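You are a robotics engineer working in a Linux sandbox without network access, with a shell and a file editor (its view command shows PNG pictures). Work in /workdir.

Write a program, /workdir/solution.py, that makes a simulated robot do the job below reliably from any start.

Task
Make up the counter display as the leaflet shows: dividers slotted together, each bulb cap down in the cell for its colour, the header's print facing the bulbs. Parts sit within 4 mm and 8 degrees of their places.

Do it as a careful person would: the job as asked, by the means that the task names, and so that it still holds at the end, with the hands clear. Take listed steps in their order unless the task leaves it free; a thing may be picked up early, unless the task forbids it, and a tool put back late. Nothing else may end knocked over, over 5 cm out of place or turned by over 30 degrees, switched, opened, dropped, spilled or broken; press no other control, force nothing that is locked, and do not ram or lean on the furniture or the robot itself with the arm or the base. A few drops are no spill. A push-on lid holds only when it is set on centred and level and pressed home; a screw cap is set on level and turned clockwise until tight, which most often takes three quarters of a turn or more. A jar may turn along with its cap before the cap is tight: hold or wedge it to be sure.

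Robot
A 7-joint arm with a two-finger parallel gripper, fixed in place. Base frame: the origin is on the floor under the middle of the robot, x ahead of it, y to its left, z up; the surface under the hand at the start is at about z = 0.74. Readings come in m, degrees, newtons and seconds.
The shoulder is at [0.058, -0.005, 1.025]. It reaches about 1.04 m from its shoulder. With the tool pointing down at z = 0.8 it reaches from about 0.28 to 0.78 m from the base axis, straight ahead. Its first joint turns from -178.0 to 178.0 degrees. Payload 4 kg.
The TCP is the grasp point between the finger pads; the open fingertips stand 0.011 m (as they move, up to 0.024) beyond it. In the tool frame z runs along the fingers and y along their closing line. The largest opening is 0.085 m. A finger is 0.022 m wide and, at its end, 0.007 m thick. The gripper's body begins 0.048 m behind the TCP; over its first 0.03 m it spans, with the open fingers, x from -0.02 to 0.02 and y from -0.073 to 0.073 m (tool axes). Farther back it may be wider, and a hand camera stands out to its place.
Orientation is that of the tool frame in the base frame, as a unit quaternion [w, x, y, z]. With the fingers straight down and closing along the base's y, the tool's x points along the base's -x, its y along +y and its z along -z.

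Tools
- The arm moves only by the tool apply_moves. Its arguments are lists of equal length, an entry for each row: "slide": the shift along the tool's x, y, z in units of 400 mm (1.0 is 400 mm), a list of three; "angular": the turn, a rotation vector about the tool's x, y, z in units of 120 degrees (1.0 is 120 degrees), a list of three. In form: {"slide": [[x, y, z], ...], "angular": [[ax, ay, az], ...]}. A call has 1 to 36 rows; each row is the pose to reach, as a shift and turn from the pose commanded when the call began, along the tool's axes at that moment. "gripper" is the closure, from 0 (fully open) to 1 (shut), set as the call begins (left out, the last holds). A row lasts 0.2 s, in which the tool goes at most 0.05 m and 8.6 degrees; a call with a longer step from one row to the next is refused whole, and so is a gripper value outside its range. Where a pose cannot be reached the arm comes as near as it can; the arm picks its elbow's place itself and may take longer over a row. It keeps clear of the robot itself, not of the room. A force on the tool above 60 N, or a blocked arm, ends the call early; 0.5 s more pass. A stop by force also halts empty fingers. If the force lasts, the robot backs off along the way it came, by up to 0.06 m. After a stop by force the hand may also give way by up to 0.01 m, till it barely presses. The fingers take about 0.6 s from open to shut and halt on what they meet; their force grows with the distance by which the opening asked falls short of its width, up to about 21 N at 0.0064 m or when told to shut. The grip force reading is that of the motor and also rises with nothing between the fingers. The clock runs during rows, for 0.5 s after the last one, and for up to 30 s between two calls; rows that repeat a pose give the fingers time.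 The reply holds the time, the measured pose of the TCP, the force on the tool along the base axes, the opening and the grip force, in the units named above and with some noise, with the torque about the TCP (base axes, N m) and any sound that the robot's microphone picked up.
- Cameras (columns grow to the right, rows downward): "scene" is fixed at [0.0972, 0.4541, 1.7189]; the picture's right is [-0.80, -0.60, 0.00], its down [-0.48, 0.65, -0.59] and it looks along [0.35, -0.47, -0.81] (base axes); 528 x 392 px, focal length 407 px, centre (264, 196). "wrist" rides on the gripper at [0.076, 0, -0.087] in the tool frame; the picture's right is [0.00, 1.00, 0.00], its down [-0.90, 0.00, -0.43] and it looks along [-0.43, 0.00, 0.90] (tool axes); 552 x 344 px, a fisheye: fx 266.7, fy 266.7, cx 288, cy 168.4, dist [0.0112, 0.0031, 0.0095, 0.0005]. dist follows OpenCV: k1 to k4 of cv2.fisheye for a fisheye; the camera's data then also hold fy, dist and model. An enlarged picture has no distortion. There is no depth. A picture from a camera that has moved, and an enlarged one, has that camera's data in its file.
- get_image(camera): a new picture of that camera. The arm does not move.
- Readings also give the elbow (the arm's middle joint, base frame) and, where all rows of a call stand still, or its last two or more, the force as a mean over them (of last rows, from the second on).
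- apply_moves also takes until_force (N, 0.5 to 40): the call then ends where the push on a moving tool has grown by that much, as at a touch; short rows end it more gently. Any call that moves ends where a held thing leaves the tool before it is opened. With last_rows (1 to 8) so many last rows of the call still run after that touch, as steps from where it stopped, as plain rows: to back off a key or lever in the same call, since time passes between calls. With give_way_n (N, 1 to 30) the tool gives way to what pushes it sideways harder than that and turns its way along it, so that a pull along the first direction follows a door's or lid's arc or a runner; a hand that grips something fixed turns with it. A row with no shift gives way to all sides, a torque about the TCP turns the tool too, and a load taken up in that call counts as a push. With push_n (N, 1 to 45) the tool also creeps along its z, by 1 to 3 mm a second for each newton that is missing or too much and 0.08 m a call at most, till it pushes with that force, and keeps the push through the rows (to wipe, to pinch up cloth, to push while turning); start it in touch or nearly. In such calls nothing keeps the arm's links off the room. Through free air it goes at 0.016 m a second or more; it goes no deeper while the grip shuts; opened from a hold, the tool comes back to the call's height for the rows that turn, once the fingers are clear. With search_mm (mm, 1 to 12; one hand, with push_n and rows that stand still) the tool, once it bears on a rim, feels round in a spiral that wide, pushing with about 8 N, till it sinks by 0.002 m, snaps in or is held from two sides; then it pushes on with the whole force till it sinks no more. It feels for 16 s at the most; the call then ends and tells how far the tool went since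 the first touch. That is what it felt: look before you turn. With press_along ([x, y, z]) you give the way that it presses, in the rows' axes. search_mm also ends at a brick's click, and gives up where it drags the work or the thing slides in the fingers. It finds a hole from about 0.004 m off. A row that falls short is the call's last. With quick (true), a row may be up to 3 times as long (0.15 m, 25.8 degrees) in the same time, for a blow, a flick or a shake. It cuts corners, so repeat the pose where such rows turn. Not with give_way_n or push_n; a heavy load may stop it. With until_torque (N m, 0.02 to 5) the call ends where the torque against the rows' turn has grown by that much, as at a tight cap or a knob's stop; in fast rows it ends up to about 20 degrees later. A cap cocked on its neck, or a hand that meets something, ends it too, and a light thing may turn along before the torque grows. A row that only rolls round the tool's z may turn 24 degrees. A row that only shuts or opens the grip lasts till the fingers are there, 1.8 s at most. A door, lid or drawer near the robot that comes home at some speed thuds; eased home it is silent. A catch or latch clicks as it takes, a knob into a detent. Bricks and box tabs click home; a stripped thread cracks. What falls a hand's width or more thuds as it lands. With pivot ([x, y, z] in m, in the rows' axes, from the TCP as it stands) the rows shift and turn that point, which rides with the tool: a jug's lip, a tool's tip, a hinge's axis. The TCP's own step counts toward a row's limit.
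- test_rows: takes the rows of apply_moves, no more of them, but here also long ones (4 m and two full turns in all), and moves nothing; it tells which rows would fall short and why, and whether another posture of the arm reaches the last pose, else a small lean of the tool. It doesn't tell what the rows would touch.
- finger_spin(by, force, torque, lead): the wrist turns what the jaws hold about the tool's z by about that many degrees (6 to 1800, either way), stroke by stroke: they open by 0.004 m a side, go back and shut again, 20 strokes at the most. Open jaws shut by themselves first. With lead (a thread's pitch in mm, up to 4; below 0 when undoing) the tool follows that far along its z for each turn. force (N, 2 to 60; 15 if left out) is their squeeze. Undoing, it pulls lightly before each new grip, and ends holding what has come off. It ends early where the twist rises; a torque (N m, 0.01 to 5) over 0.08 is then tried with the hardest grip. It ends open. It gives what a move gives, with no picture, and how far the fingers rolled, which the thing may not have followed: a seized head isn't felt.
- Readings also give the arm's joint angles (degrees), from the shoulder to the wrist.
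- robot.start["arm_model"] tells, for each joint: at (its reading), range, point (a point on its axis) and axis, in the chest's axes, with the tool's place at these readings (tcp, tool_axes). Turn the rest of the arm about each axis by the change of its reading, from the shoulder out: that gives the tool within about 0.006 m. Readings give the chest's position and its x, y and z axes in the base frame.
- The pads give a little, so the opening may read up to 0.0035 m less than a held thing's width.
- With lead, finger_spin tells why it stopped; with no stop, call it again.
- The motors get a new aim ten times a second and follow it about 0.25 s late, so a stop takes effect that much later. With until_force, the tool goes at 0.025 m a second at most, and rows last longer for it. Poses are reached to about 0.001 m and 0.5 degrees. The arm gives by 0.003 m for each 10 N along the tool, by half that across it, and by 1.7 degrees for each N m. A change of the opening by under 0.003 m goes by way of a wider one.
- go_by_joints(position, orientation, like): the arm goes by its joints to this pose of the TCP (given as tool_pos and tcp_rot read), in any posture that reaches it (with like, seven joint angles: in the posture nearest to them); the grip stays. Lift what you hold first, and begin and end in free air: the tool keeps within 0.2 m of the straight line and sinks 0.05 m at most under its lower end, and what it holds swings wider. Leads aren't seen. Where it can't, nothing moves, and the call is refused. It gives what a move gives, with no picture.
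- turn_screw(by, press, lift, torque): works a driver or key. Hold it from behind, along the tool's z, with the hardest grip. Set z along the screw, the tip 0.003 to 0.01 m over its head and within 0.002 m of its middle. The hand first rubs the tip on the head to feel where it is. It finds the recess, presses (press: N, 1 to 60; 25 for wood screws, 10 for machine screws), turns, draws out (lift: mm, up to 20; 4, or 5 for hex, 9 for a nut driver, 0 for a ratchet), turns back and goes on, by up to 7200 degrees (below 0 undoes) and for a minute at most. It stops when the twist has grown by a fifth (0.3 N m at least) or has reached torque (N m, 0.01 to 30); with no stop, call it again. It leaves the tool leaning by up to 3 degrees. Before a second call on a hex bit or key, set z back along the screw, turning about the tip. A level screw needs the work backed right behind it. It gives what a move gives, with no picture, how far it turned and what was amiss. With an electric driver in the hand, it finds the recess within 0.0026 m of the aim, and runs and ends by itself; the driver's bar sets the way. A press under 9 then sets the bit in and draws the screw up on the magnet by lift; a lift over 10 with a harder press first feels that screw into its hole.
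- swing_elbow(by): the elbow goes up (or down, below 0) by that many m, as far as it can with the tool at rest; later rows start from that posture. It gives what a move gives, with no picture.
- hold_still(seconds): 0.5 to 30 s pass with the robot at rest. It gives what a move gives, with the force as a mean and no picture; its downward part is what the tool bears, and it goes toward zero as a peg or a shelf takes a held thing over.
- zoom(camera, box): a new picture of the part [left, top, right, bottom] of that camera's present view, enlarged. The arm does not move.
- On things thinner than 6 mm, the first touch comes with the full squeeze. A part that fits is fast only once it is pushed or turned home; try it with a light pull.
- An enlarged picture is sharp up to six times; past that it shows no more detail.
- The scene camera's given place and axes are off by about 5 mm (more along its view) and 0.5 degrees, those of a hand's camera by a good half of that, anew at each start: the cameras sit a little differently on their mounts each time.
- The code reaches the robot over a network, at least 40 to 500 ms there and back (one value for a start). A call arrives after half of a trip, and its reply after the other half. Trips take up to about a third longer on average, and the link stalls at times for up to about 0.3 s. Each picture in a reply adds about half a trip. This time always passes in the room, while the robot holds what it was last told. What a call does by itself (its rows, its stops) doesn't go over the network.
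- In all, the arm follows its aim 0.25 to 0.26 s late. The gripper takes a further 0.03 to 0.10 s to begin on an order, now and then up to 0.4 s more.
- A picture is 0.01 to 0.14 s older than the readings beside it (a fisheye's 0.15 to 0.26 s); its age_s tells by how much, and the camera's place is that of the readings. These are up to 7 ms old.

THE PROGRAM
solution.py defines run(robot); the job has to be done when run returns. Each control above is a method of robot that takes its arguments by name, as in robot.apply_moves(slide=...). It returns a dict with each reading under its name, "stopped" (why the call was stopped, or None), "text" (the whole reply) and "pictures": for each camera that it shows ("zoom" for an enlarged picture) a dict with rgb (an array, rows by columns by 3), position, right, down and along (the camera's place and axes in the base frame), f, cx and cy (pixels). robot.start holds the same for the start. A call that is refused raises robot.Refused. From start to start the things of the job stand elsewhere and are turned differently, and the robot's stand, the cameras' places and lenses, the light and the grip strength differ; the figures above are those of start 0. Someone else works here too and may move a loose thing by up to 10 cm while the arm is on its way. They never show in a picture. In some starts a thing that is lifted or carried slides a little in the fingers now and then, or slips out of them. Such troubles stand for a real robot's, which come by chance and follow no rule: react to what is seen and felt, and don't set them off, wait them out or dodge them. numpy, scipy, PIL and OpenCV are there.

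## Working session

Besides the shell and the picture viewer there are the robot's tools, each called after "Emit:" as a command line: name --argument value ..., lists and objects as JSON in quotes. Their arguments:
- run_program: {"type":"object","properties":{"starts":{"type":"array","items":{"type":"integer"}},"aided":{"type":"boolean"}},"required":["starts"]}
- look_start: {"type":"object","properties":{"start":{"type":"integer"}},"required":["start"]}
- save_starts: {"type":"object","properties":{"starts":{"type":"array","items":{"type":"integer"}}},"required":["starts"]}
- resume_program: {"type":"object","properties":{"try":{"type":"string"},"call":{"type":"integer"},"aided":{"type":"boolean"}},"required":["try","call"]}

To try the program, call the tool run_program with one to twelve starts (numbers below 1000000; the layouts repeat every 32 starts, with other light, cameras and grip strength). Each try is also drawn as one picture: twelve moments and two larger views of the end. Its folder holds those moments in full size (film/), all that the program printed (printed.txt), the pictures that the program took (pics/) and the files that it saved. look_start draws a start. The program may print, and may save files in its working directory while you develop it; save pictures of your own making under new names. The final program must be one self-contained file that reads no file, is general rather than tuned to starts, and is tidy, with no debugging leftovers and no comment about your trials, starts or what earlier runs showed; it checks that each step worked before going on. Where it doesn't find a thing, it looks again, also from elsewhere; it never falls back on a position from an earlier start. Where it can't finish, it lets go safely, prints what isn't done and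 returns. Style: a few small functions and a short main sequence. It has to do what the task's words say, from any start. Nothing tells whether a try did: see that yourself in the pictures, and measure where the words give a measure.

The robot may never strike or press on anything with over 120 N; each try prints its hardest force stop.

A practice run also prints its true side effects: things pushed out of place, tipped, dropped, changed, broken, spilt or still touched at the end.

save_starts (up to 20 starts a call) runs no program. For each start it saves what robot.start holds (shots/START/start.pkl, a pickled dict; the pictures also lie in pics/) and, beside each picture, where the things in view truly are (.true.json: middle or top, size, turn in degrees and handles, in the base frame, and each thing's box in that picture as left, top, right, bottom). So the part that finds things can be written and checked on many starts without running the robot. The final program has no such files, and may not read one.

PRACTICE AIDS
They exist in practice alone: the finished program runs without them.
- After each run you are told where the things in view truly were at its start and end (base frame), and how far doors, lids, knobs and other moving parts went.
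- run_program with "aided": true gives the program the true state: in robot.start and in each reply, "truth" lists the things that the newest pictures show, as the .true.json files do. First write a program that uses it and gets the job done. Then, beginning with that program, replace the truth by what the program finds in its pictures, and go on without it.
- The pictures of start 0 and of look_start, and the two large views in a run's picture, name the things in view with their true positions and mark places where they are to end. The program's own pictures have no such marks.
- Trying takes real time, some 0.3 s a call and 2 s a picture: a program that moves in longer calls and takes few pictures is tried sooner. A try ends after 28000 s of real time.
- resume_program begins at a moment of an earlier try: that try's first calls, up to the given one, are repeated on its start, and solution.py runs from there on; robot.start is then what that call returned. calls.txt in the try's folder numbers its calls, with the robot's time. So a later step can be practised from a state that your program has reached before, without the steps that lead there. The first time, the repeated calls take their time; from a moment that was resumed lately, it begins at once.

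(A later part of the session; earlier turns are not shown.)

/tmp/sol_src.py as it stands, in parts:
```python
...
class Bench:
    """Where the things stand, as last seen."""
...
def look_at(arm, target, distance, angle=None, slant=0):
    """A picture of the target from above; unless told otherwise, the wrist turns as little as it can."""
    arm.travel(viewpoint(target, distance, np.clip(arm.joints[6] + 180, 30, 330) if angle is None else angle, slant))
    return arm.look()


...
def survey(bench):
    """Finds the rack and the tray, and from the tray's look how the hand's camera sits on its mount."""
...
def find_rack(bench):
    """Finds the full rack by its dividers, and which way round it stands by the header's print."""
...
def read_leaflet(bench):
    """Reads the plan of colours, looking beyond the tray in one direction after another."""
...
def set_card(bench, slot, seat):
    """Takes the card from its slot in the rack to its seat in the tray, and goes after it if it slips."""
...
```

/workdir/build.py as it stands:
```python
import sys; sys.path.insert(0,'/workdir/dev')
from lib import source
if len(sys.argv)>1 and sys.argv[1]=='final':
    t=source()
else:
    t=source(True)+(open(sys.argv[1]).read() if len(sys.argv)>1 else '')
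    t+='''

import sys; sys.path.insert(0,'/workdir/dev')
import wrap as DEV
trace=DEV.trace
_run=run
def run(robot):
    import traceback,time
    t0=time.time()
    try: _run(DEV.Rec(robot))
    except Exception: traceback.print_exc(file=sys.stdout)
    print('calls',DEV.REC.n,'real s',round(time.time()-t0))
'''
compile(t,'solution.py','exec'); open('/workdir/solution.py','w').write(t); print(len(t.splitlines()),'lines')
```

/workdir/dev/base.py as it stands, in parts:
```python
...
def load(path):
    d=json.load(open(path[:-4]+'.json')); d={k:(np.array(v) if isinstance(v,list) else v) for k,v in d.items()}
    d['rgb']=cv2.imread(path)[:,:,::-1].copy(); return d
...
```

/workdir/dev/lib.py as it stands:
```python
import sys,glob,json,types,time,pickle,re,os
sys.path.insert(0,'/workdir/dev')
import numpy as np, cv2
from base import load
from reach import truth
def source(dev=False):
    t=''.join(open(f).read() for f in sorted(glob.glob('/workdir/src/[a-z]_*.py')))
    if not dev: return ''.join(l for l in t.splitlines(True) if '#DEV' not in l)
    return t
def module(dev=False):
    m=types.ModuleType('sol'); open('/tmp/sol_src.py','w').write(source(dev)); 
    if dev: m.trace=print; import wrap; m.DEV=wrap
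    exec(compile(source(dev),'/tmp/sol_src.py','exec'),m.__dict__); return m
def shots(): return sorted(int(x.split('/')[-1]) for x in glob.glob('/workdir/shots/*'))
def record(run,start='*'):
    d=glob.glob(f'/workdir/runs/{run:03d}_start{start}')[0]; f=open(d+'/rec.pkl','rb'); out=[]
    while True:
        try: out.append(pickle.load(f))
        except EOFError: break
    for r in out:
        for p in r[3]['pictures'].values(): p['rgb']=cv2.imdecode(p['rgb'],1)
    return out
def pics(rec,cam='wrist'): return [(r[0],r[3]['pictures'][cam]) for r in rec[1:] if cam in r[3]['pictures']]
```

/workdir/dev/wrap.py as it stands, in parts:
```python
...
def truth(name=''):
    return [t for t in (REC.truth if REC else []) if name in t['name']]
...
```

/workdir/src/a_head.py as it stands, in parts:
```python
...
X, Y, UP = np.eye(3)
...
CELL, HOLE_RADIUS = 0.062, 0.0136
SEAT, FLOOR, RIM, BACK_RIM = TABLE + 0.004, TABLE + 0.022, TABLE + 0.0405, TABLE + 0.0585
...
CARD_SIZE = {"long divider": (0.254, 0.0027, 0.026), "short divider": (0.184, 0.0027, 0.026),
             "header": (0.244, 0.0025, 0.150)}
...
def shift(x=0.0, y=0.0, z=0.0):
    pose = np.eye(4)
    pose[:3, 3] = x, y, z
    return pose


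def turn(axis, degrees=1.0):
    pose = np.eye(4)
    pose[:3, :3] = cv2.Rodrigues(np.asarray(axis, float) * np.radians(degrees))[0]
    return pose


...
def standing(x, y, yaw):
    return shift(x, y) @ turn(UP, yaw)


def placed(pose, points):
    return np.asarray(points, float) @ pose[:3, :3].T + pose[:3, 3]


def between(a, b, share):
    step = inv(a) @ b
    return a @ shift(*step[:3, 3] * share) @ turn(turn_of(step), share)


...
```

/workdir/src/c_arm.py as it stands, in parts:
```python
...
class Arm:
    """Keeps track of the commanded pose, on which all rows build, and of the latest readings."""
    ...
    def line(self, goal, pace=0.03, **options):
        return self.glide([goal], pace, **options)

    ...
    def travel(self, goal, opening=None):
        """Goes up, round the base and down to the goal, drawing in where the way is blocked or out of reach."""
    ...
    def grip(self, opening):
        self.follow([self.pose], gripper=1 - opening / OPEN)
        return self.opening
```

```bash
cd /workdir && cat src/f_put.py src/g_cards.py src/h_bulbs.py
```

```text
# ---------------------------------------------------------------- putting a thing into the tray

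EASY_REACH = 0.48


def aim(bench, seat, held, outline, measure):
    """Carries the thing in the hand over its seat in the tray's frame and looks at both. held is its pose in
    the tool frame, and is returned as refined by measure(view, pose)."""
    arm = bench.arm
    for _ in range(3):
        arm.load = placed(held, outline)
        arm.travel(shift(z=HOVER - placed(seat, outline)[:, 2].min()) @ bench.tray @ seat @ inv(held))
        view = arm.look()
        tray, seen = fit_tray([view], bench.tray, arm.mount, bench.filled)[0], measure(view, view.tool @ held)
        trace('   held', None if seen is None else (inv(held) @ inv(view.tool) @ seen)[:3, 3], 'tray', None if tray is None else (inv(bench.tray) @ tray)[:2, 3]) #DEV
        DEV.held(view.tool, held, seen) #DEV
        if tray is not None:
            bench.tray = tray
            return held if seen is None else inv(view.tool) @ seen
        find_tray(bench)
    return held


def put(bench, seat, held, outline, entry, measure):
    """Lowers the thing in the hand to its seat; entry is how far above it the thing may first touch.
    True once it is down, with the hand still shut."""
    arm = bench.arm
    for width in (4, 5, 7, 9):
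        held = aim(bench, seat, held, outline, measure)
        down = bench.tray @ seat @ inv(held)
        if arm.feel(shift(z=entry + 0.004) @ down):
            arm.trim(shift(z=entry + 0.004) @ down)
            arm.feel(shift(z=-entry - 0.008) @ arm.pose, 5.0, 0.003)
        trace('   short of seat', arm.measured[2, 3] - down[2, 3]) #DEV
        if 0.005 < arm.measured[2, 3] - down[2, 3] < entry:
            arm.grope(width)
        if arm.measured[2, 3] - down[2, 3] < 0.005:
            return True
        arm.line(shift(z=0.015) @ arm.pose)
    return False


def put_aside(arm):
    """Lowers the thing in the hand onto a free part of the table that is easy to reach, and lets go."""
    carried, step = shift(*-arm.pose[:3, 3]) @ arm.pose, 0.005
    azimuth = bearing(arm.pose[:3, 3] - SHOULDER)
    target = SHOULDER + placed(turn(UP, azimuth), (EASY_REACH, 0, TABLE - SHOULDER[2]))
    view = look_at(arm, target, 0.4)
    bare, places = view.from_above(view.table(), target, 0.3, TABLE, step)
    room = step * cv2.distanceTransform(np.pad(bare > 0.5, 1).astype(np.uint8), cv2.DIST_L2, 5)[1:-1, 1:-1]
    merit = np.minimum(room, 0.1) - 0.4 * np.abs(norm((places - SHOULDER)[..., :2], axis=-1) - EASY_REACH)
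    spot = places.reshape(-1, 3)[merit.argmax()]
    pose = turn(UP, bearing(spot - SHOULDER) - azimuth) @ carried
    trace('NOTE put aside at', spot, room.ravel()[merit.argmax()]) #DEV
    arm.travel(shift(*spot + (0.07 - placed(pose, arm.load)[:, 2].min()) * UP) @ pose)
    arm.feel(shift(*spot + 0.025 * UP) @ pose, 6.0)
    let_go(arm, arm.opening + 0.015)


def let_go(arm, width):
    """Opens a little and draws the fingers out."""
    arm.load = arm.load[:0]
    arm.grip(width)
    arm.line(shift(z=0.02) @ arm.pose @ shift(z=-0.03))


# ---------------------------------------------------------------- dividers and header

CARD_GAP = 0.019
# How a card is pinched: the grip's depth, the depth of the line that the hand leans about, its leans, its opening.
PINCHES = {"header": (0.014, 0.007, range(-18, 19, 3), CARD_GAP), "standing": (0.011, 0.016, range(-30, 31, 3), CARD_GAP),
           "lying": (0.020, 0.022, range(-55, -39, 5), 0.05)}
GRIP_OFFSETS = {"long divider": np.arange(-0.091, 0.1, 0.013), "short divider": (-0.062, -0.014, 0, 0.014, 0.062),
                "header": np.arange(-0.108, 0.11, 0.012)}


def card_outline(kind):
    length, _, height = CARD_SIZE[kind]
    return strokes(box(-length / 2, length / 2, -height, 0), 8)[:, 0] @ turn(X, 90)[:3, :3].T


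def plan_card_grip(bench, slot, card, seat, pinch):
    """Chooses how to hold a card: (tool in the card's frame, the hand's lean across the card, its seat), or None.
    The lean keeps the hand off the header or brings the card within reach; the card follows it once lifted."""
    kind, (depth, hinge, rolls, opening) = RACK_SLOTS[slot], PINCHES[pinch]
    length, _, height = CARD_SIZE[kind]
    at_card, at_tray = bench.obstacles(slot), bench.obstacles(slot, walls=False)
    wide, narrow = hand_outline(opening), hand_outline(CARD_GAP)
    outline, rise = card_outline(kind), HOVER - seat[2, 3] + height

    def poses(offset, side, pitch, roll, flip):
        grip = shift(offset, 0, -depth) @ turn(Y, pitch) @ turn(UP, side) @ DOWN @ shift(z=-tips(0))
        return grip, shift(z=-hinge) @ turn(X, roll) @ shift(z=hinge), seat @ turn(UP, flip)

    def costs(offset, side, pitch, roll, flip):
        yield 60 * abs(offset) + 0.7 * abs(pitch) + 0.6 * abs(roll)
        yield 500 * abs(offset) if kind == "header" else sight(offset, side, pitch)
        yield placing(offset, side, pitch, flip)
        grip, lean, place = poses(offset, side, pitch, roll, flip)
        pick = card @ lean @ grip
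        yield max(strain(pick), strain(pick @ shift(z=-0.045)), strain(shift(z=0.03) @ pick))
        yield abs(twist(pick) - twist(bench.tray @ place @ grip)) / 60
        yield crowding(np.r_[placed(pick, wide), placed(pick @ shift(z=-0.045), wide),
                             placed(shift(z=0.03) @ card @ lean, outline)], at_card)

    @functools.cache
    def sight(offset, side, pitch):
        grip = poses(offset, side, pitch, 0, 0)[0]
        end = max(placed(inv(grip), [length / 2 * X, -length / 2 * X]), key=lambda point: point[0])
        slant = np.degrees(np.arctan2(CAMERA[0] - end[0], end[2] - CAMERA[2]))
        return 0.3 * abs(slant - 3) if -6 < slant < 25 else 25

    @functools.cache
    def placing(offset, side, pitch, flip):
        grip, _, place = poses(offset, side, pitch, 0, flip)
        down = bench.tray @ place @ grip
        return max(strain(down), strain(shift(z=rise) @ down)) + crowding(placed(down, narrow), at_tray)

    best = cheapest(itertools.product(GRIP_OFFSETS[kind], (0, 180), range(-35, 36, 5), rolls,
                                      (0,) if kind == "header" else (0, 180)), costs)
    return best and poses(*best)


def find_header_end(bench, slot):
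    """Looks closely at one end of the header, as neither shows once the hand is over its middle."""
    card = bench.card(slot)
    for target in sorted(placed(card, [0.087 * X, -0.087 * X]), key=lambda point: -norm(point - bench.tray[:3, 3])):
        view = look_at(bench.arm, target, 0.17)
        seen = fit_card(view, "header", card)
        seen = seen if seen is None else fit_ends(view, "header", seen)
        DEV.card(seen, "header") #DEV
        if seen is not None:
            bench.rack = seen @ inv(card) @ bench.rack
            return True
    return False


def find_card(bench, slot):
    """Looks for the rack from above, by the cards that are still in it."""
    header, yaws = RACK_SLOTS[slot] == "header", bearing(bench.rack[:, 0]) + np.arange(-40, 41, 2)
    if header and find_header_end(bench, slot):
        return
    ahead = placed(bench.card(slot), -0.03 * header * Y)
    for distance, angle in ((0.28, None), (0.36, 90), (0.36, 270)):
        view = look_at(bench.arm, ahead, distance, angle)
        found = (search_header(view, ahead[:2], yaws) if header
                 else search_rack(view, bench.slots[:-1], bench.rack[:2, 3], 0.14, yaws, 0.002))
        trace('   rack', [round(float(s), 2) for s, _ in found], found and apart(found[0][1], bench.rack)) #DEV
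        if found and found[0][0] > 0.25:
            bench.rack = found[0][1]
            if not header or find_header_end(bench, slot):
                return
    raise Unfinished(f"a {RACK_SLOTS[slot]} was not found")


def lift_card(arm, kind, pose, held):
    """Pinches a card at the tool's pose and lifts it; held is the card's pose in the tool frame. True if it came."""
    opening = arm.opening
    if arm.feel(pose) and 0.0012 < arm.grip(0) < 0.009:
        arm.load = placed(held, card_outline(kind))
        if arm.line(shift(z=0.03) @ arm.pose, 0.008):
            return True
    let_go(arm, opening)
    return False


def take_card(bench, slot, seat):
    """Lifts the card out of the rack. Returns its seat and its pose in the tool frame, or None."""
    arm, kind = bench.arm, RACK_SLOTS[slot]
    find_card(bench, slot)
    plan = plan_card_grip(bench, slot, bench.card(slot), seat, "header" if kind == "header" else "standing")
    if plan is None:
        raise Unfinished(f"a {kind} is out of reach")
    grip, lean, place = plan
    arm.travel(bench.card(slot) @ lean @ grip @ shift(z=-0.045), CARD_GAP)
    view = arm.look()
    card = fit_card(view, kind, bench.card(slot))
    if card is None or apart(card, bench.card(slot)) > 0.007:
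        return None
    seen = None if kind == "header" else fit_ends(view, kind, card)
    card = card if seen is None else seen
    DEV.card(card, kind) #DEV
    return (place, inv(grip)) if lift_card(arm, kind, card @ lean @ grip, inv(grip)) else None


# ---------------------------------------------------------------- bulbs

BULB_GAP, BULB_DEPTH = 0.064, 0.008
ANY_YAW, ACROSS = range(0, 360, 15), (0, 15, 165, 180, 195, 345)
BULB_OUTLINE = np.r_[ring(GLOBE, 8), ring(CAP_RADIUS, 4) - STEM * UP]


def plan_bulb_grip(bench, view, bulb, cell, yaws):
    """Chooses how to hold a bulb: (tool in the bulb's frame, its seat), or None. The hand is pitched to reach
    far, and to take a lying bulb so that it can be turned upright."""
    at_bulb, at_tray = bench.obstacles(), bench.obstacles(walls=False)
    wide, narrow, now = hand_outline(BULB_GAP), hand_outline(2 * GLOBE + 0.005), bench.arm.joints[6] + 180
    cluttered = 1 - view.table()

    def poses(yaw, pitch, corner):
        grip = turn(UP, yaw) @ turn(Y, pitch) @ DOWN @ shift(z=BULB_DEPTH - tips(2 * GLOBE))
        return grip, shift(*cell + (SEAT + STEM) * UP) @ turn(UP, corner - yaw)

    def costs(yaw, pitch, corner):
        yield pitch ** 2 / 60
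        grip, seat = poses(yaw, pitch, corner)
        pick, down = bulb @ grip, bench.tray @ seat @ grip
        yield 110 * (1 + pick[2, 2])
        yield max(strain(pick), strain(pick @ shift(z=-0.06)), strain(shift(z=0.03) @ pick))
        yield max(strain(down), strain(shift(z=HOVER - SEAT) @ down))
        yield (abs(twist(pick) - now) + abs(twist(pick) - twist(down))) / 30
        hand = placed(pick, wide)
        yield crowding(hand, at_bulb)
        yield crowding(placed(shift(z=0.005) @ down, narrow), at_tray)
        low = hand[hand[:, 2] < FLOOR + 0.003]
        yield 2 * sample(cluttered, view.pixels(low)[None]).sum() if len(low) else 0

    best = cheapest(itertools.product(yaws, range(-56, 57, 4), (45, 135, 225, 315)), costs)
    return best and poses(*best)


def measure_bulb(view, colour, bulb):
    """Finds how far a held bulb has sunk in the fingers."""
    miss, sight = globe_miss(view, colour, bulb[:3, 3]), unit(bulb[:3, 3] - view.origin)
    return None if miss is None else shift(z=miss[2] / (1.1 - sight[2] ** 2)) @ bulb


def lift_bulb(arm, colour, bulb, grip, doubt):
    """Grips and lifts a bulb that must be within doubt of its pose. Returns its pose in the tool frame, or None."""
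    arm.travel(bulb @ grip @ shift(z=-0.06), BULB_GAP)
    miss = globe_miss(arm.look(), colour, bulb[:3, 3])
    DEV.bulb(bulb, miss) #DEV
    if miss is None or norm(miss) > doubt:
        return None
    bulb = shift(*0.6 * miss[:2]) @ bulb
    if arm.feel(bulb @ grip) and 0.038 < arm.grip(0) < 0.05:
        held = inv(arm.measured) @ bulb
        arm.load = placed(held, BULB_OUTLINE)
        if arm.line(shift(z=0.03) @ arm.pose, 0.012):
            return held
    let_go(arm, BULB_GAP)
    return None


def seat_bulb(bench, colour, seat, held):
    """Puts the bulb in the hand into its cell. True if it stays there once it is let go."""
    arm = bench.arm
    if not put(bench, seat, held, BULB_OUTLINE, FLOOR - SEAT, lambda view, bulb: measure_bulb(view, colour, bulb)):
        put_aside(arm)
        return False
    centre = placed(arm.measured, held[:3, 3]) * [1, 1, 0] + (SEAT + STEM) * UP
    let_go(arm, 2 * GLOBE + 0.005)
    miss = globe_miss(arm.look(), colour, centre)
    trace('   seated miss', None if miss is None else (miss * 1000).round(1)) #DEV
    return miss is not None and norm(miss) < 0.0035


def bring_bulb(bench, colour, centre, cell):
    """One try at bringing the bulb last seen at the centre to the cell. A bulb that cannot be turned upright
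    from where it rests is first laid somewhere better. False if the hand has not touched it."""
    view = look_at(bench.arm, centre, 0.22)
    bench.forget(centre)
    bench.note_bulbs(view)
    near = [other for other in bench.bulbs(colour) if norm((other - centre)[:2]) < 0.04]
    if not near:
        return False
    bulb, tilt = fit_bulb(view, colour, near[0])
    bench.forget(bulb[:3, 3])
    direct = tilt != LEANING and plan_bulb_grip(bench, view, bulb, cell, ACROSS if tilt else ANY_YAW)
    if not direct:
        bulb = shift(*bulb[:3, 3]) @ turn(UP, bearing(bulb[:3, 0]))
    plan = direct or plan_bulb_grip(bench, view, bulb, cell, ACROSS)
    held = plan and lift_bulb(bench.arm, colour, bulb, plan[0], 0.003 if direct else 0.008)
    if held is None:
        bench.loose.append((colour, bulb[:3, 3]))
        return False
    if not direct:
        put_aside(bench.arm)
    elif seat_bulb(bench, colour, plan[1], held):
        bench.seated.append(solid(plan[1], (0, 0, -STEM), (0, 0, 0), GLOBE))
        bench.filled += 1
    return True


def set_bulb(bench, colour):
    """Fills the next cell with a bulb of the colour."""
    arm, index, misses = bench.arm, bench.filled, 0
    for _ in range(10):
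        known = find_bulbs(bench, colour)
        try:
            handled = bring_bulb(bench, colour, known[misses // 2 % len(known)], CELLS[index])
        except Slipped:
            trace('NOTE bulb slipped') #DEV
            handled = True
            let_go(arm, BULB_GAP)
        if bench.filled > index:
            return
        misses = 0 if handled else misses + 1
        if handled:
            bench.note_bulbs(look_at(arm, arm.pose[:3, 3] * [1, 1, 0] + (TABLE + GLOBE) * UP, 0.3))
    raise Unfinished(f"a {colour} bulb could not be put into its cell")
```

```bash
cd /workdir && cat src/h_stray.py src/i_seat.py src/z_main.py; cat dev/x_cards.py dev/wrap.py dev/ev.py dev/sheet.py lg.sh
```

```text
# ---------------------------------------------------------------- a divider that has fallen over

EDGE_GAP = 0.031


def find_stray(bench, slot):
    """Looks under the hand, at the rack and at the tray for a divider that lies on its face."""
    arm, kind, looked = bench.arm, RACK_SLOTS[slot], []
    card = bench.card(slot)
    below = shift(*(arm.pose - card)[:2, 3]) @ card
    for place in (below, card, between(card, bench.tray @ shift(z=RIM), 0.5), bench.tray @ shift(z=RIM)):
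        if all(norm((place - other)[:2, 3]) > 0.1 for other in looked):
            looked.append(place)
            score, strip = search_strip(look_along(arm, place, 0.34), kind, place[:2, 3], 0.14, np.arange(0, 180, 2))
            trace('   stray', score, strip[:3, 3] if score else '') #DEV
            if score > 0.4:
                view = look_along(arm, strip, 0.23)
                score, strip = search_strip(view, kind, strip[:2, 3], 0.03, bearing(strip[:, 0]) + np.arange(-6, 7))
                strip = fit_strip(view, kind, strip) if score > 0.5 else None
                DEV.strip(score, strip, kind) #DEV
                if strip is not None:
                    return strip
    return None


def on_edge(strip):
    """The pose that a lying divider would have if it were stood up on its bottom edge."""
    height = CARD_SIZE["long divider"][2]
    return strip @ shift(0, -height / 2, height)


def rests(kind):
    """Places in the tray's frame where a divider can lie with room under it: from the front wall to the
    back wall, or across the long dividers."""
    slope = np.degrees(np.arctan2(BACK_RIM - RIM, TRAY_BACK - TRAY_FRONT)) if kind == "long divider" else 0
    offsets = (0.004,) if slope else (-0.008, -0.02)
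    return [shift(x, y, (RIM + BACK_RIM) / 2) @ turn(X, slope) @ turn(UP, yaw)
            for x in (0.04, 0.09) for y in offsets for yaw in (90, 270)]


def plan_edge_grip(bench, slot, strip, seat):
    """Chooses how to hold a lying divider between its edges: (tool in its frame, where to lay it), or None."""
    kind, solids, hand = RACK_SLOTS[slot], bench.obstacles(slot, margin=0.0), hand_outline(EDGE_GAP)
    length, _, height = CARD_SIZE[kind]
    places = rests(kind)
    useless = [plan_card_grip(bench, slot, on_edge(bench.tray @ rest), seat, "lying") is None for rest in places]
    trace('   useless', useless) #DEV

    def grip(offset, pitch, side):
        room = placed(strip, offset * X)[2] - TABLE - 0.011 * np.sin(np.radians(abs(pitch)))
        return shift(offset, 0, -min(0.008, room + 0.003)) @ turn(Y, pitch) @ turn(UP, side) @ DOWN @ shift(z=-tips(height))

    def costs(offset, pitch, side, index):
        flat = placed(strip, offset * X)[2] < TABLE + 0.008
        yield 100 * abs(offset) + (5 if flat else 0.5) * abs(pitch) + 200 * useless[index]
        pick, down = strip @ grip(offset, pitch, side), bench.tray @ places[index] @ grip(offset, pitch, side)
        yield max(strain(pose) for at in (pick, down) for pose in (at, at @ shift(z=-0.04), shift(z=0.04) @ at))
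        yield crowding(np.r_[placed(pick, hand), placed(pick @ shift(z=-0.02), hand)], solids[1:])
        yield crowding(placed(down, hand), solids)

    offsets = np.linspace(-1, 1, 25) * (length / 2 - 0.002)
    best = cheapest(itertools.product(offsets, range(-48, 49, 8), (0, 180), range(len(places))), costs)
    return best and (grip(*best[:3]), places[best[3]])


def lay_on_tray(bench, slot, strip, seat):
    """Lifts a lying divider by its edges and lays it across the tray. Returns its pose there, or None."""
    arm, (length, _, height) = bench.arm, CARD_SIZE[RACK_SLOTS[slot]]
    plan = plan_edge_grip(bench, slot, strip, seat)
    if plan is None:
        raise Unfinished(f"a fallen {RACK_SLOTS[slot]} is out of reach")
    (grip, rest), outline = plan, strokes(box(-length / 2, length / 2, -height / 2, height / 2), 8)[:, 0]
    arm.travel(strip @ grip @ shift(z=-0.04), EDGE_GAP)
    arm.trim(strip @ grip @ shift(z=-0.04), np.zeros(3))
    if not arm.feel(shift(*(arm.pose - arm.measured)[:2, 3]) @ strip @ grip, 3.0, 0.003):
        trace('   edge grip stopped', (arm.measured - strip @ grip)[:3, 3]) #DEV
    if not 0.8 * height < arm.grip(0) < 1.15 * height:
        let_go(arm, EDGE_GAP)
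        return None
    held = inv(shift(z=min(0.003, (arm.measured - strip @ grip)[2, 3])) @ grip)
    arm.load = placed(held, outline)
    arm.line(shift(z=0.035) @ arm.pose, 0.008)
    aim(bench, rest, held, outline, lambda view, strip: None)
    arm.feel(shift(z=-0.004) @ bench.tray @ rest @ inv(held), 3.0)
    let_go(arm, EDGE_GAP + 0.004)
    return bench.tray @ rest


def take_stray(bench, slot, strip, seat):
    """Stands a lying divider up: on the tray, a finger can get under its top edge. Returns as take_card does."""
    arm, kind = bench.arm, RACK_SLOTS[slot]
    rest = lay_on_tray(bench, slot, strip, seat)
    strip = None if rest is None else fit_strip(look_along(arm, rest, 0.23), kind, rest)
    DEV.strip(0, strip, kind) #DEV
    if strip is None:
        return None
    x, y, _ = placed(inv(rest), strip[:3, 3])
    card = on_edge(rest @ standing(x, y, bearing((inv(rest) @ strip)[:, 0])))
    plan = plan_card_grip(bench, slot, card, seat, "lying")
    if plan is None:
        return None
    grip, lean, place = plan
    arm.travel(card @ lean @ grip @ shift(z=-0.045), PINCHES["lying"][3])
    held = inv(grip) @ shift(z=-0.003)
    return (place, held) if lift_card(arm, kind, card @ lean @ grip, held) else None


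# ---------------------------------------------------------------- seating the cards

def stands_seated(bench, kind, seat):
    """Looks from the side, where a raised end shows as a shift of the divider's top edge."""
    card = bench.tray @ seat
    target = min(placed(card, [0.13 * Y, -0.13 * Y]), key=lambda point: abs(norm(point - SHOULDER) - 0.5))
    view = look_at(bench.arm, target, 0.19)
    tray, _ = fit_tray([view], bench.tray, bench.arm.mount)
    card = card if tray is None else tray @ seat
    seen = fit_card(view, kind, card)
    ends = np.outer((-0.5, 0.5), CARD_SIZE[kind][0] * X)
    trace('   seated ends', None if seen is None else (placed(inv(card) @ seen, ends)[:, 1] * 1000).round(1)) #DEV
    return seen is not None and np.abs(placed(inv(card) @ seen, ends)[:, 1]).max() < 0.004


def seat_divider(bench, kind, seat, held):
    """Puts the divider in the hand into the tray, and lifts it again if it is not down at both ends."""
    arm, entry = bench.arm, RIM - FLOOR if kind == "long divider" else CARD_SIZE[kind][2]
    for _ in range(3):
        if not put(bench, seat, held, card_outline(kind), entry, lambda view, card: fit_ends(view, kind, card)):
            break
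        released = arm.measured
        let_go(arm, 0.013)
        if stands_seated(bench, kind, seat):
            return
        trace('NOTE divider not seated') #DEV
        arm.travel(released @ shift(z=-0.045), CARD_GAP)
        if not lift_card(arm, kind, released, held):
            raise Slipped
    raise Unfinished(f"a {kind} would not go in")


def seat_header(bench, seat, held):
    """Lowers the header before the tray's back wall, leans it on the wall and eases it down into the slot.
    Where a corner bears on the slot's end, the torque tells which way to go."""
    arm = bench.arm
    aim(bench, seat, held, card_outline("header"), lambda view, card: None)
    down, (along, back) = bench.tray @ seat @ inv(held), bench.tray[:3, :2].T
    before = shift(*(BACK_RIM - SEAT - 0.006) * UP - 0.005 * back) @ down
    if arm.feel(before, 2.0):
        arm.trim(before)
    arm.line(shift(*0.009 * back) @ arm.pose, 0.003)
    rest = arm.torque @ back
    for _ in range(60):
        if arm.measured[2, 3] - down[2, 3] < 0.02:
            arm.feel(shift(z=-0.024) @ arm.pose)
            break
        arm.follow([shift(z=-0.002) @ arm.pose] * 2)
        torque = arm.torque @ back - rest
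        trace('   header at', ((arm.measured - down)[:3, 3] @ bench.tray[:3, :3] * 1000).round(1), arm.force, (arm.torque @ bench.tray[:3, :3]).round(2)) #DEV
        if abs(torque) > 0.12:
            lifted = shift(z=0.004) @ arm.pose
            arm.follow([lifted] + [shift(*0.004 * np.sign(torque) * along) @ lifted] * 2)
    trace('   short of seat', arm.measured[2, 3] - down[2, 3]) #DEV
    if arm.measured[2, 3] - down[2, 3] > 0.012:
        raise Unfinished("the header would not go in")
    let_go(arm, 0.013)
    if fit_card(arm.look(), "header", bench.tray @ seat) is None:
        raise Unfinished("the header does not stand in its slot")


def set_card(bench, slot, seat):
    """Takes the card from its slot in the rack to its seat in the tray, and goes after it if it slips."""
    kind, slipped = RACK_SLOTS[slot], False
    for _ in range(8):
        try:
            strip = find_stray(bench, slot) if slipped and kind != "header" else None
            taken = take_card(bench, slot, seat) if strip is None else take_stray(bench, slot, strip, seat)
            if taken is None:
                continue
            seat_header(bench, *taken) if kind == "header" else seat_divider(bench, kind, *taken)
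            bench.slots.remove(slot)
            bench.seated.append(card_solid(kind, seat, 0.0))
            return
        except Slipped:
            trace('NOTE card slipped') #DEV
            slipped = True
            let_go(bench.arm, CARD_GAP)
    raise Unfinished(f"a {kind} could not be taken")


# ---------------------------------------------------------------- the job

def make_up_display(bench):
    survey(bench)
    read_leaflet(bench)
    find_rack(bench)
    top = FLOOR + CARD_SIZE["long divider"][2]
    for slot, y in ((0.042, CELL / 2), (0.084, -CELL / 2)):
        set_card(bench, slot, shift(0, y, top))
    for slot, x in ((0.0, -CELL), (-0.042, 0), (-0.084, CELL)):
        set_card(bench, slot, shift(x, 0, top) @ turn(UP, 90))
    for colour in bench.plan:
        set_bulb(bench, colour)
    set_card(bench, max(RACK_SLOTS), shift(0, HEADER_SLOT, SEAT + CARD_SIZE["header"][2]))


def run(robot):
    bench = Bench(Arm(robot))
    try:
        make_up_display(bench)
    except (Unfinished, Slipped) as trouble:
        print("Not finished:", trouble)
        if len(bench.arm.load):
            put_aside(bench.arm)


def run(robot):
    bench = Bench(Arm(robot))
    survey(bench); read_leaflet(bench); find_rack(bench)
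    top = FLOOR + CARD_SIZE["long divider"][2]
    for slot, y in ((0.042, CELL / 2), (0.084, -CELL / 2)):
        set_card(bench, slot, shift(0, y, top))
    for slot, x in ((0.0, -CELL), (-0.042, 0), (-0.084, CELL)):
        set_card(bench, slot, shift(x, 0, top) @ turn(UP, 90))
    set_card(bench, max(RACK_SLOTS), shift(0, HEADER_SLOT, SEAT + CARD_SIZE["header"][2]))
    look_at(bench.arm,placed(bench.tray,RIM*UP),0.45); t=DEV.truth('tray')[0]; T=inv(standing(*t['centre'][:2],t['yaw'])@shift(0,-0.0039))
    for h in DEV.truth('header')+DEV.truth('divider'): print(h['name'],(placed(T,h['centre'])*1000).round(1),h['tilt'],h['yaw']-t['yaw'])
import cv2,pickle,sys,time,numpy as np
np.set_printoptions(precision=4,suppress=True,linewidth=200)
LOG=None; REC=None
def trace(*a):
    global LOG
    if LOG is None: LOG=open('log.txt','w')
    print(*a,file=LOG,flush=True)
def truth(name=''):
    return [t for t in (REC.truth if REC else []) if name in t['name']]
class Rec:
    def __init__(s,robot):
        global REC; REC=s
        s._r=robot; s.start=robot.start; s.Refused=robot.Refused; s.n=0; s.f=open('rec.pkl','wb'); s._save('start',{},robot.start); s.truth=robot.start.get('truth',[]); s.t0=time.time()
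    def _save(s,name,kw,r):
        q={k:v for k,v in r.items() if k!='pictures'}; q['pictures']={c:{k:(v if k!='rgb' else cv2.imencode('.png',v)[1]) for k,v in p.items()} for c,p in r.get('pictures',{}).items()}
        pickle.dump((s.n,name,kw,q),s.f); s.f.flush()
    def __getattr__(s,name):
        f=getattr(s._r,name)
        def call(**kw):
            r=f(**kw); s.n+=1; s._save(name,kw,r)
            if r.get('truth'): s.truth=r['truth']
            extra=[x for x in r['text'].split('\n') if x.split(':')[0] not in ('clock','tool_pos','tcp_rot','force','torque','gripper_width','grip_force','joint angles','elbow','chest position','chest axes','mean force','truth') and 'joints allow' not in x and x.strip()]
            o={k:(round(v,3) if isinstance(v,float) else v) for k,v in kw.items() if k not in('slide','angular')}
            if 'slide' in kw: o['rows']=len(kw['slide'])
            trace(f"  #{s.n} {name} {o} t={r.get('clock')} p={r.get('tool_pos')} F={r.get('force')} T={r.get('torque')} w={r.get('gripper_width')} g={r.get('grip_force')} j={[round(x) for x in r.get('joint angles',[])]}",r.get('stopped') or '',' | '.join(extra)[:300])
            return r
        return call
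def near(name,p):
    T=truth(name)
    return min(T,key=lambda t:np.linalg.norm(np.array(t['centre'])-p)) if T else None
def card(c,kind):
    if c is None: return
    h=0.075 if kind=='header' else 0.013; m=c[:3,3]-c[:3,2]*h; t=near(kind,m)
    if t: trace('   TRUE card err mm',np.round((np.array(t['centre'])-m)@c[:3,:3]*1000,1),'yaw',round((t['yaw']-np.degrees(np.arctan2(c[1,0],c[0,0]))+90)%180-90,1),'tilt',t['tilt'])
def bulb(b,miss):
    m=b[:3,3]-b[:3,2]*0.014; t=near('bulb',m); tilt=round(np.degrees(np.arccos(min(1,b[2,2]))))
    if tilt: trace('NOTE lying bulb at',b[:3,3].round(3),'cap toward',round(np.degrees(np.arctan2(-b[1,2],-b[0,2]))))
    trace('   low look miss',None if miss is None else (miss*1000).round(1),'z',b[2,3].round(4))
    if t and np.linalg.norm(np.array(t['centre'])-m)<0.02: trace('   TRUE bulb err mm',np.round((np.array(t['centre'])-m)*1000,1),'tilt',t['tilt'],'yaw',t['yaw'])
def held(tool,h,seen):
    c=tool@h; t=near('',c[:3,3]-[0,0,0.014] if h[2,3]>-1 else 0)
    for name,dz in (('divider',0.013),('header',0.075),('bulb',0.014)):
        m=c[:3,3]-c[:3,2]*dz; t=near(name,m)
        if t and np.linalg.norm(np.array(t['centre'])-m)<0.02:
            trace('   TRUE held',name,'moved in hand mm (tool axes)',np.round((np.array(t['centre'])-m)@tool[:3,:3]*1000,1),'left after look',None if seen is None else np.round((np.array(t['centre'])-seen[:3,3]+seen[:3,2]*dz)@tool[:3,:3]*1000,1),'tilt',t['tilt'])
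def strip(score,c,kind):
    if c is None: trace('   strip none',score); return
    t=near(kind,c[:3,3]); trace('NOTE strip',round(float(score),2),c[:3,3].round(3),'top toward',round(np.degrees(np.arctan2(c[1,1],c[0,1]))),'slope',round(np.degrees(c[2,0]),1))
    if t: trace('   TRUE strip err mm',np.round((np.array(t['centre'])-c[:3,3])@c[:3,:3]*1000,1),t)
import sys,glob,re
import numpy as np
for d in sorted(glob.glob(f'/workdir/runs/{int(sys.argv[1]):03d}_start*'),key=lambda d:int(d.split('start')[1])):
    L=open(d+'/log.txt').read().split('\n'); n=0; out=[]; miss=0; tries=0
    for l in L:
        m=re.match(r'  #(\d+)',l)
        if m: n=int(m[1])
        if 'left the tool' in l: out.append(f'#{n} SLIP '+re.search(r'p=\[.*?\]',l)[0])
        elif m and 'stopped' in l and 'as much as was asked' not in l and 'it sank' not in l: out.append(f'#{n} '+l[l.index('stopped'):][:90])
        m=re.search(r'TRUE held (\w+) moved in hand mm \(tool axes\) \[(.*?)\].*tilt (\d+)',l)
        if m and (np.abs(np.array(m[2].split(),float)).max()>2.6 or int(m[3])>2): out.append(f'#{n} slid {m[1]} [{m[2]}] tilt {m[3]}')
        m=re.search(r'held .* tray \[(.*?)\]',l)
        if m and np.abs(np.array(m[1].split(),float)).max()>0.004: out.append(f'#{n} tray moved {m[1]}')
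        if 'tray None' in l: out.append(f'#{n} notray')
        m=re.search(r'short of seat (\S+)',l)
        if m:
            tries+=1
            if float(m[1])>0.003: out.append(f'#{n} short {float(m[1])*1000:.0f}')
        if l.startswith('NOTE'): out.append(f'#{n} '+l[5:])
    print(d.split('/')[-1],f'({tries} puts):','; '.join(out))
"""sheet.py cols scale run:start:call ... -> v/a.png"""
from lib import *
cols,scale=int(sys.argv[1]),float(sys.argv[2]); ims=[]; cache={}
for a in sys.argv[3:]:
    r,s,n=map(int,a.split(':'))
    if (r,s) not in cache: cache[r,s]=dict(pics(record(r,s)))
    im=cache[r,s][n]['rgb'].copy(); im=cv2.resize(im,None,fx=scale,fy=scale,interpolation=cv2.INTER_CUBIC); cv2.putText(im,a,(4,14),0,.45,(255,255,0),1); ims.append(im)
while len(ims)%cols: ims.append(ims[0]*0)
cv2.imwrite('v/a.png',np.vstack([np.hstack(ims[i:i+cols]) for i in range(0,len(ims),cols)])[...,::-1])
#!/bin/bash
# lg.sh run from to : compact log between call numbers
f=runs/$1/log.txt
awk -v a=${2:-0} -v b=${3:-9999} '/^  #/{n=substr($1,2)+0} n>=a&&n<=b' $f | sed -e 's/ j=\[[^]]*\]//' -e 's/apply_moves/mv/' -e "s/get_image {'camera': 'wrist'}.*/img/" -e 's/ T=\[[^]]*\]//' -e "s/'//g" -e 's/until_force/uf/' -e 's/the force on the tool changed by as much as was asked/force/' -e 's/; the commanded pose is now the measured one//' -e 's/np.float64//g' | cut -c1-${4:-200}
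```

```bash
cd /workdir && cat > dev/x_drop.py <<'EOF'


_lift_card = lift_card
DROPS = []
def lift_card(arm, kind, pose, held):
    ok = _lift_card(arm, kind, pose, held)
    if ok and DROPS and DROPS[0][0] == BENCH.count:
        _, mode, dy = DROPS.pop(0)
        trace('NOTE test drop', mode, dy)
        card = arm.pose @ held
        if mode == 'rack':
            side = BENCH.rack[:3, 1]
            arm.line(shift(*dy * side) @ arm.pose)
            arm.line(shift(z=-0.016) @ arm.pose)
        elif mode == 'way':
            to = between(card, BENCH.tray @ shift(z=0.9), dy)
            arm.travel(shift(*(to - card)[:2, 3], 0.07) @ arm.pose)
        arm.load = arm.load[:0]
        arm.grip(0.02)
        arm.robot.hold_still(seconds=1.0)
        raise Slipped
    return ok


def run(robot):
    global BENCH
    BENCH = bench = Bench(Arm(robot))
    survey(bench); read_leaflet(bench); find_rack(bench)
    rng = np.random.default_rng(int(abs(bench.tray[0, 3]) * 1e3) // 3 + SEED)
    DROPS[:] = [(i, 'rack', float(rng.choice([-0.007, 0.007]))) for i in WHICH]
    top = FLOOR + CARD_SIZE["long divider"][2]
    jobs = [(slot, shift(0, y, top)) for slot, y in ((0.042, CELL / 2), (0.084, -CELL / 2))]
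    jobs += [(slot, shift(x, 0, top) @ turn(UP, 90)) for slot, x in ((0.0, -CELL), (-0.042, 0), (-0.084, CELL))]
    try:
        for bench.count, (slot, seat) in enumerate(jobs[:max(WHICH) + 1]):
            set_card(bench, slot, seat)
    except Unfinished as e:
        print('UNFINISHED', e)
    look_at(bench.arm,placed(bench.tray,RIM*UP),0.45); t=DEV.truth('tray')[0]; T=inv(standing(*t['centre'][:2],t['yaw'])@shift(0,-0.0039))
    for h in DEV.truth('divider'): print(h['name'],(placed(T,h['centre'])*1000).round(1),h['tilt'],h['yaw']-t['yaw'])
SEED, WHICH = 0, (0, 1, 2, 3)
EOF
python build.py dev/x_drop.py
```

```text
1391 lines
```

Emit:
run_program --starts '[7,5]' --aided true

```text
start 7: the program ran to its end; ended at 229 s after 105 calls; force stops 0; side effects: cd long1 is still touched; picture: runs/021_start7/film.png
truly, at the start (base frame, m): display tray middle [0.425, -0.065, 0.769], turned -89.0 degrees; long divider middle [0.525, 0.227, 0.761], turned -80.0 degrees; long divider middle [0.567, 0.234, 0.761], turned -80.0 degrees; short divider middle [0.401, 0.205, 0.761], turned -80.0 degrees; short divider middle [0.443, 0.213, 0.761], turned -80.0 degrees; short divider middle [0.484, 0.22, 0.761], turned -80.0 degrees; header card middle [0.606, 0.241, 0.823], turned -80.0 degrees; yellow party bulb middle [0.548, -0.519, 0.776], turned -36.0 degrees; blue party bulb middle [0.55, -0.403, 0.776], turned 61.0 degrees; green party bulb middle [0.617, -0.22, 0.776], turned -157.0 degrees; red party bulb middle [0.573, 0.016, 0.776], turned -111.0 degrees; blue party bulb middle [0.275, -0.359, 0.776], turned -64.0 degrees; green party bulb middle [0.441, -0.44, 0.78], turned -90.0 degrees; red party bulb middle [0.264, -0.224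, 0.776], turned 136.0 degrees; yellow party bulb middle [0.44, -0.316, 0.78], turned -90.0 degrees; green party bulb middle [0.248, -0.134, 0.776], turned 45.0 degrees
truly, at the end (base frame, m): display tray middle [0.426, -0.064, 0.769], turned -89.0 degrees; long divider middle [0.453, -0.064, 0.775], turned -89.0 degrees; long divider middle [0.409, -0.102, 1.1], turned 75.0 degrees; short divider middle [0.402, 0.206, 0.761], turned -81.0 degrees; short divider middle [0.444, 0.213, 0.761], turned -81.0 degrees; short divider middle [0.485, 0.22, 0.761], turned -81.0 degrees; header card middle [0.606, 0.238, 0.823], turned -81.0 degrees; yellow party bulb middle [0.548, -0.519, 0.776], turned -36.0 degrees; blue party bulb middle [0.55, -0.403, 0.776], turned 61.0 degrees; green party bulb middle [0.617, -0.22, 0.776], turned -157.0 degrees; red party bulb middle [0.573, 0.016, 0.776], turned -111.0 degrees; blue party bulb middle [0.275, -0.359, 0.776], turned -64.0 degrees; green party bulb middle [0.441, -0.44, 0.78], turned -90.0 degrees; red party bulb middle [0.264, -0.224, 0.776], turned 136.0 degrees; yellow party bulb middle [0.44, -0.316, 0.78], turned -90.0 degrees; green party bulb middle [0.248, -0.134, 0.776], turned 45.0 degrees
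UNFINISHED a long divider would not go in
long divider [  0.5  30.9 775. ] 0 0.0
long divider [  37.7  -13.8 1100. ] 12 164.0
short divider [-270.4  -15.4  761. ] 0 8.0
short divider [-276.6   26.7  761. ] 0 8.0
short divider [-282.9   67.8  761. ] 0 8.0
calls 105 real s 210

start 5: the program ran to its end; ended at 430 s after 183 calls; force stops 0; side effects: cd long1 is still touched; picture: runs/021_start5/film.png
truly, at the start (base frame, m): display tray middle [0.461, 0.092, 0.769], turned -91.0 degrees; long divider middle [0.537, 0.397, 0.761], turned -87.0 degrees; long divider middle [0.579, 0.399, 0.761], turned -87.0 degrees; short divider middle [0.412, 0.39, 0.761], turned -87.0 degrees; short divider middle [0.454, 0.393, 0.761], turned -87.0 degrees; short divider middle [0.496, 0.395, 0.761], turned -87.0 degrees; header card middle [0.619, 0.401, 0.823], turned -87.0 degrees; yellow party bulb middle [0.745, -0.208, 0.776], turned 79.0 degrees; blue party bulb middle [0.324, -0.352, 0.776], turned 151.0 degrees; green party bulb middle [0.321, -0.251, 0.776], turned -60.0 degrees; red party bulb middle [0.642, 0.128, 0.776], turned 84.0 degrees; blue party bulb middle [0.475, -0.235, 0.78], turned -91.0 degrees; green party bulb middle [0.71, -0.313, 0.776], turned 20.0 degrees; red party bulb middle [0.371, -0.095, 0.776], turned 28.0 degrees; yellow party bulb middle [0.664, 0.0, 0.776], turned 142.0 degrees; green party bulb middle [0.627, -0.245, 0.776], turned 137.0 degrees
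truly, at the end (base frame, m): display tray middle [0.46, 0.091, 0.769], turned -91.0 degrees; long divider middle [0.488, 0.09, 0.775], turned -91.0 degrees; long divider middle [0.449, 0.131, 1.102], turned 96.0 degrees; short divider middle [0.412, 0.39, 0.761], turned -87.0 degrees; short divider middle [0.454, 0.393, 0.761], turned -87.0 degrees; short divider middle [0.496, 0.395, 0.761], turned -87.0 degrees; header card middle [0.618, 0.398, 0.823], turned -87.0 degrees; yellow party bulb middle [0.745, -0.208, 0.776], turned 79.0 degrees; blue party bulb middle [0.324, -0.352, 0.776], turned 151.0 degrees; green party bulb middle [0.321, -0.251, 0.776], turned -60.0 degrees; red party bulb middle [0.642, 0.128, 0.776], turned 84.0 degrees; blue party bulb middle [0.475, -0.235, 0.78], turned -91.0 degrees; green party bulb middle [0.71, -0.313, 0.776], turned 20.0 degrees; red party bulb middle [0.371, -0.095, 0.776], turned 28.0 degrees; yellow party bulb middle [0.664, 0.0, 0.776], turned 142.0 degrees; green party bulb middle [0.627, -0.245, 0.776], turned 137.0 degrees
UNFINISHED a long divider would not go in
long divider [  0.5  31.9 775. ] 0 0.0
long divider [ -39.8   -7.8 1102. ] 16 187.0
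short divider [-298.1  -49.3  761. ] 0 4.0
short divider [-301.8   -7.4  761. ] 0 4.0
short divider [-304.6   34.6  761. ] 0 4.0
calls 183 real s 342
```

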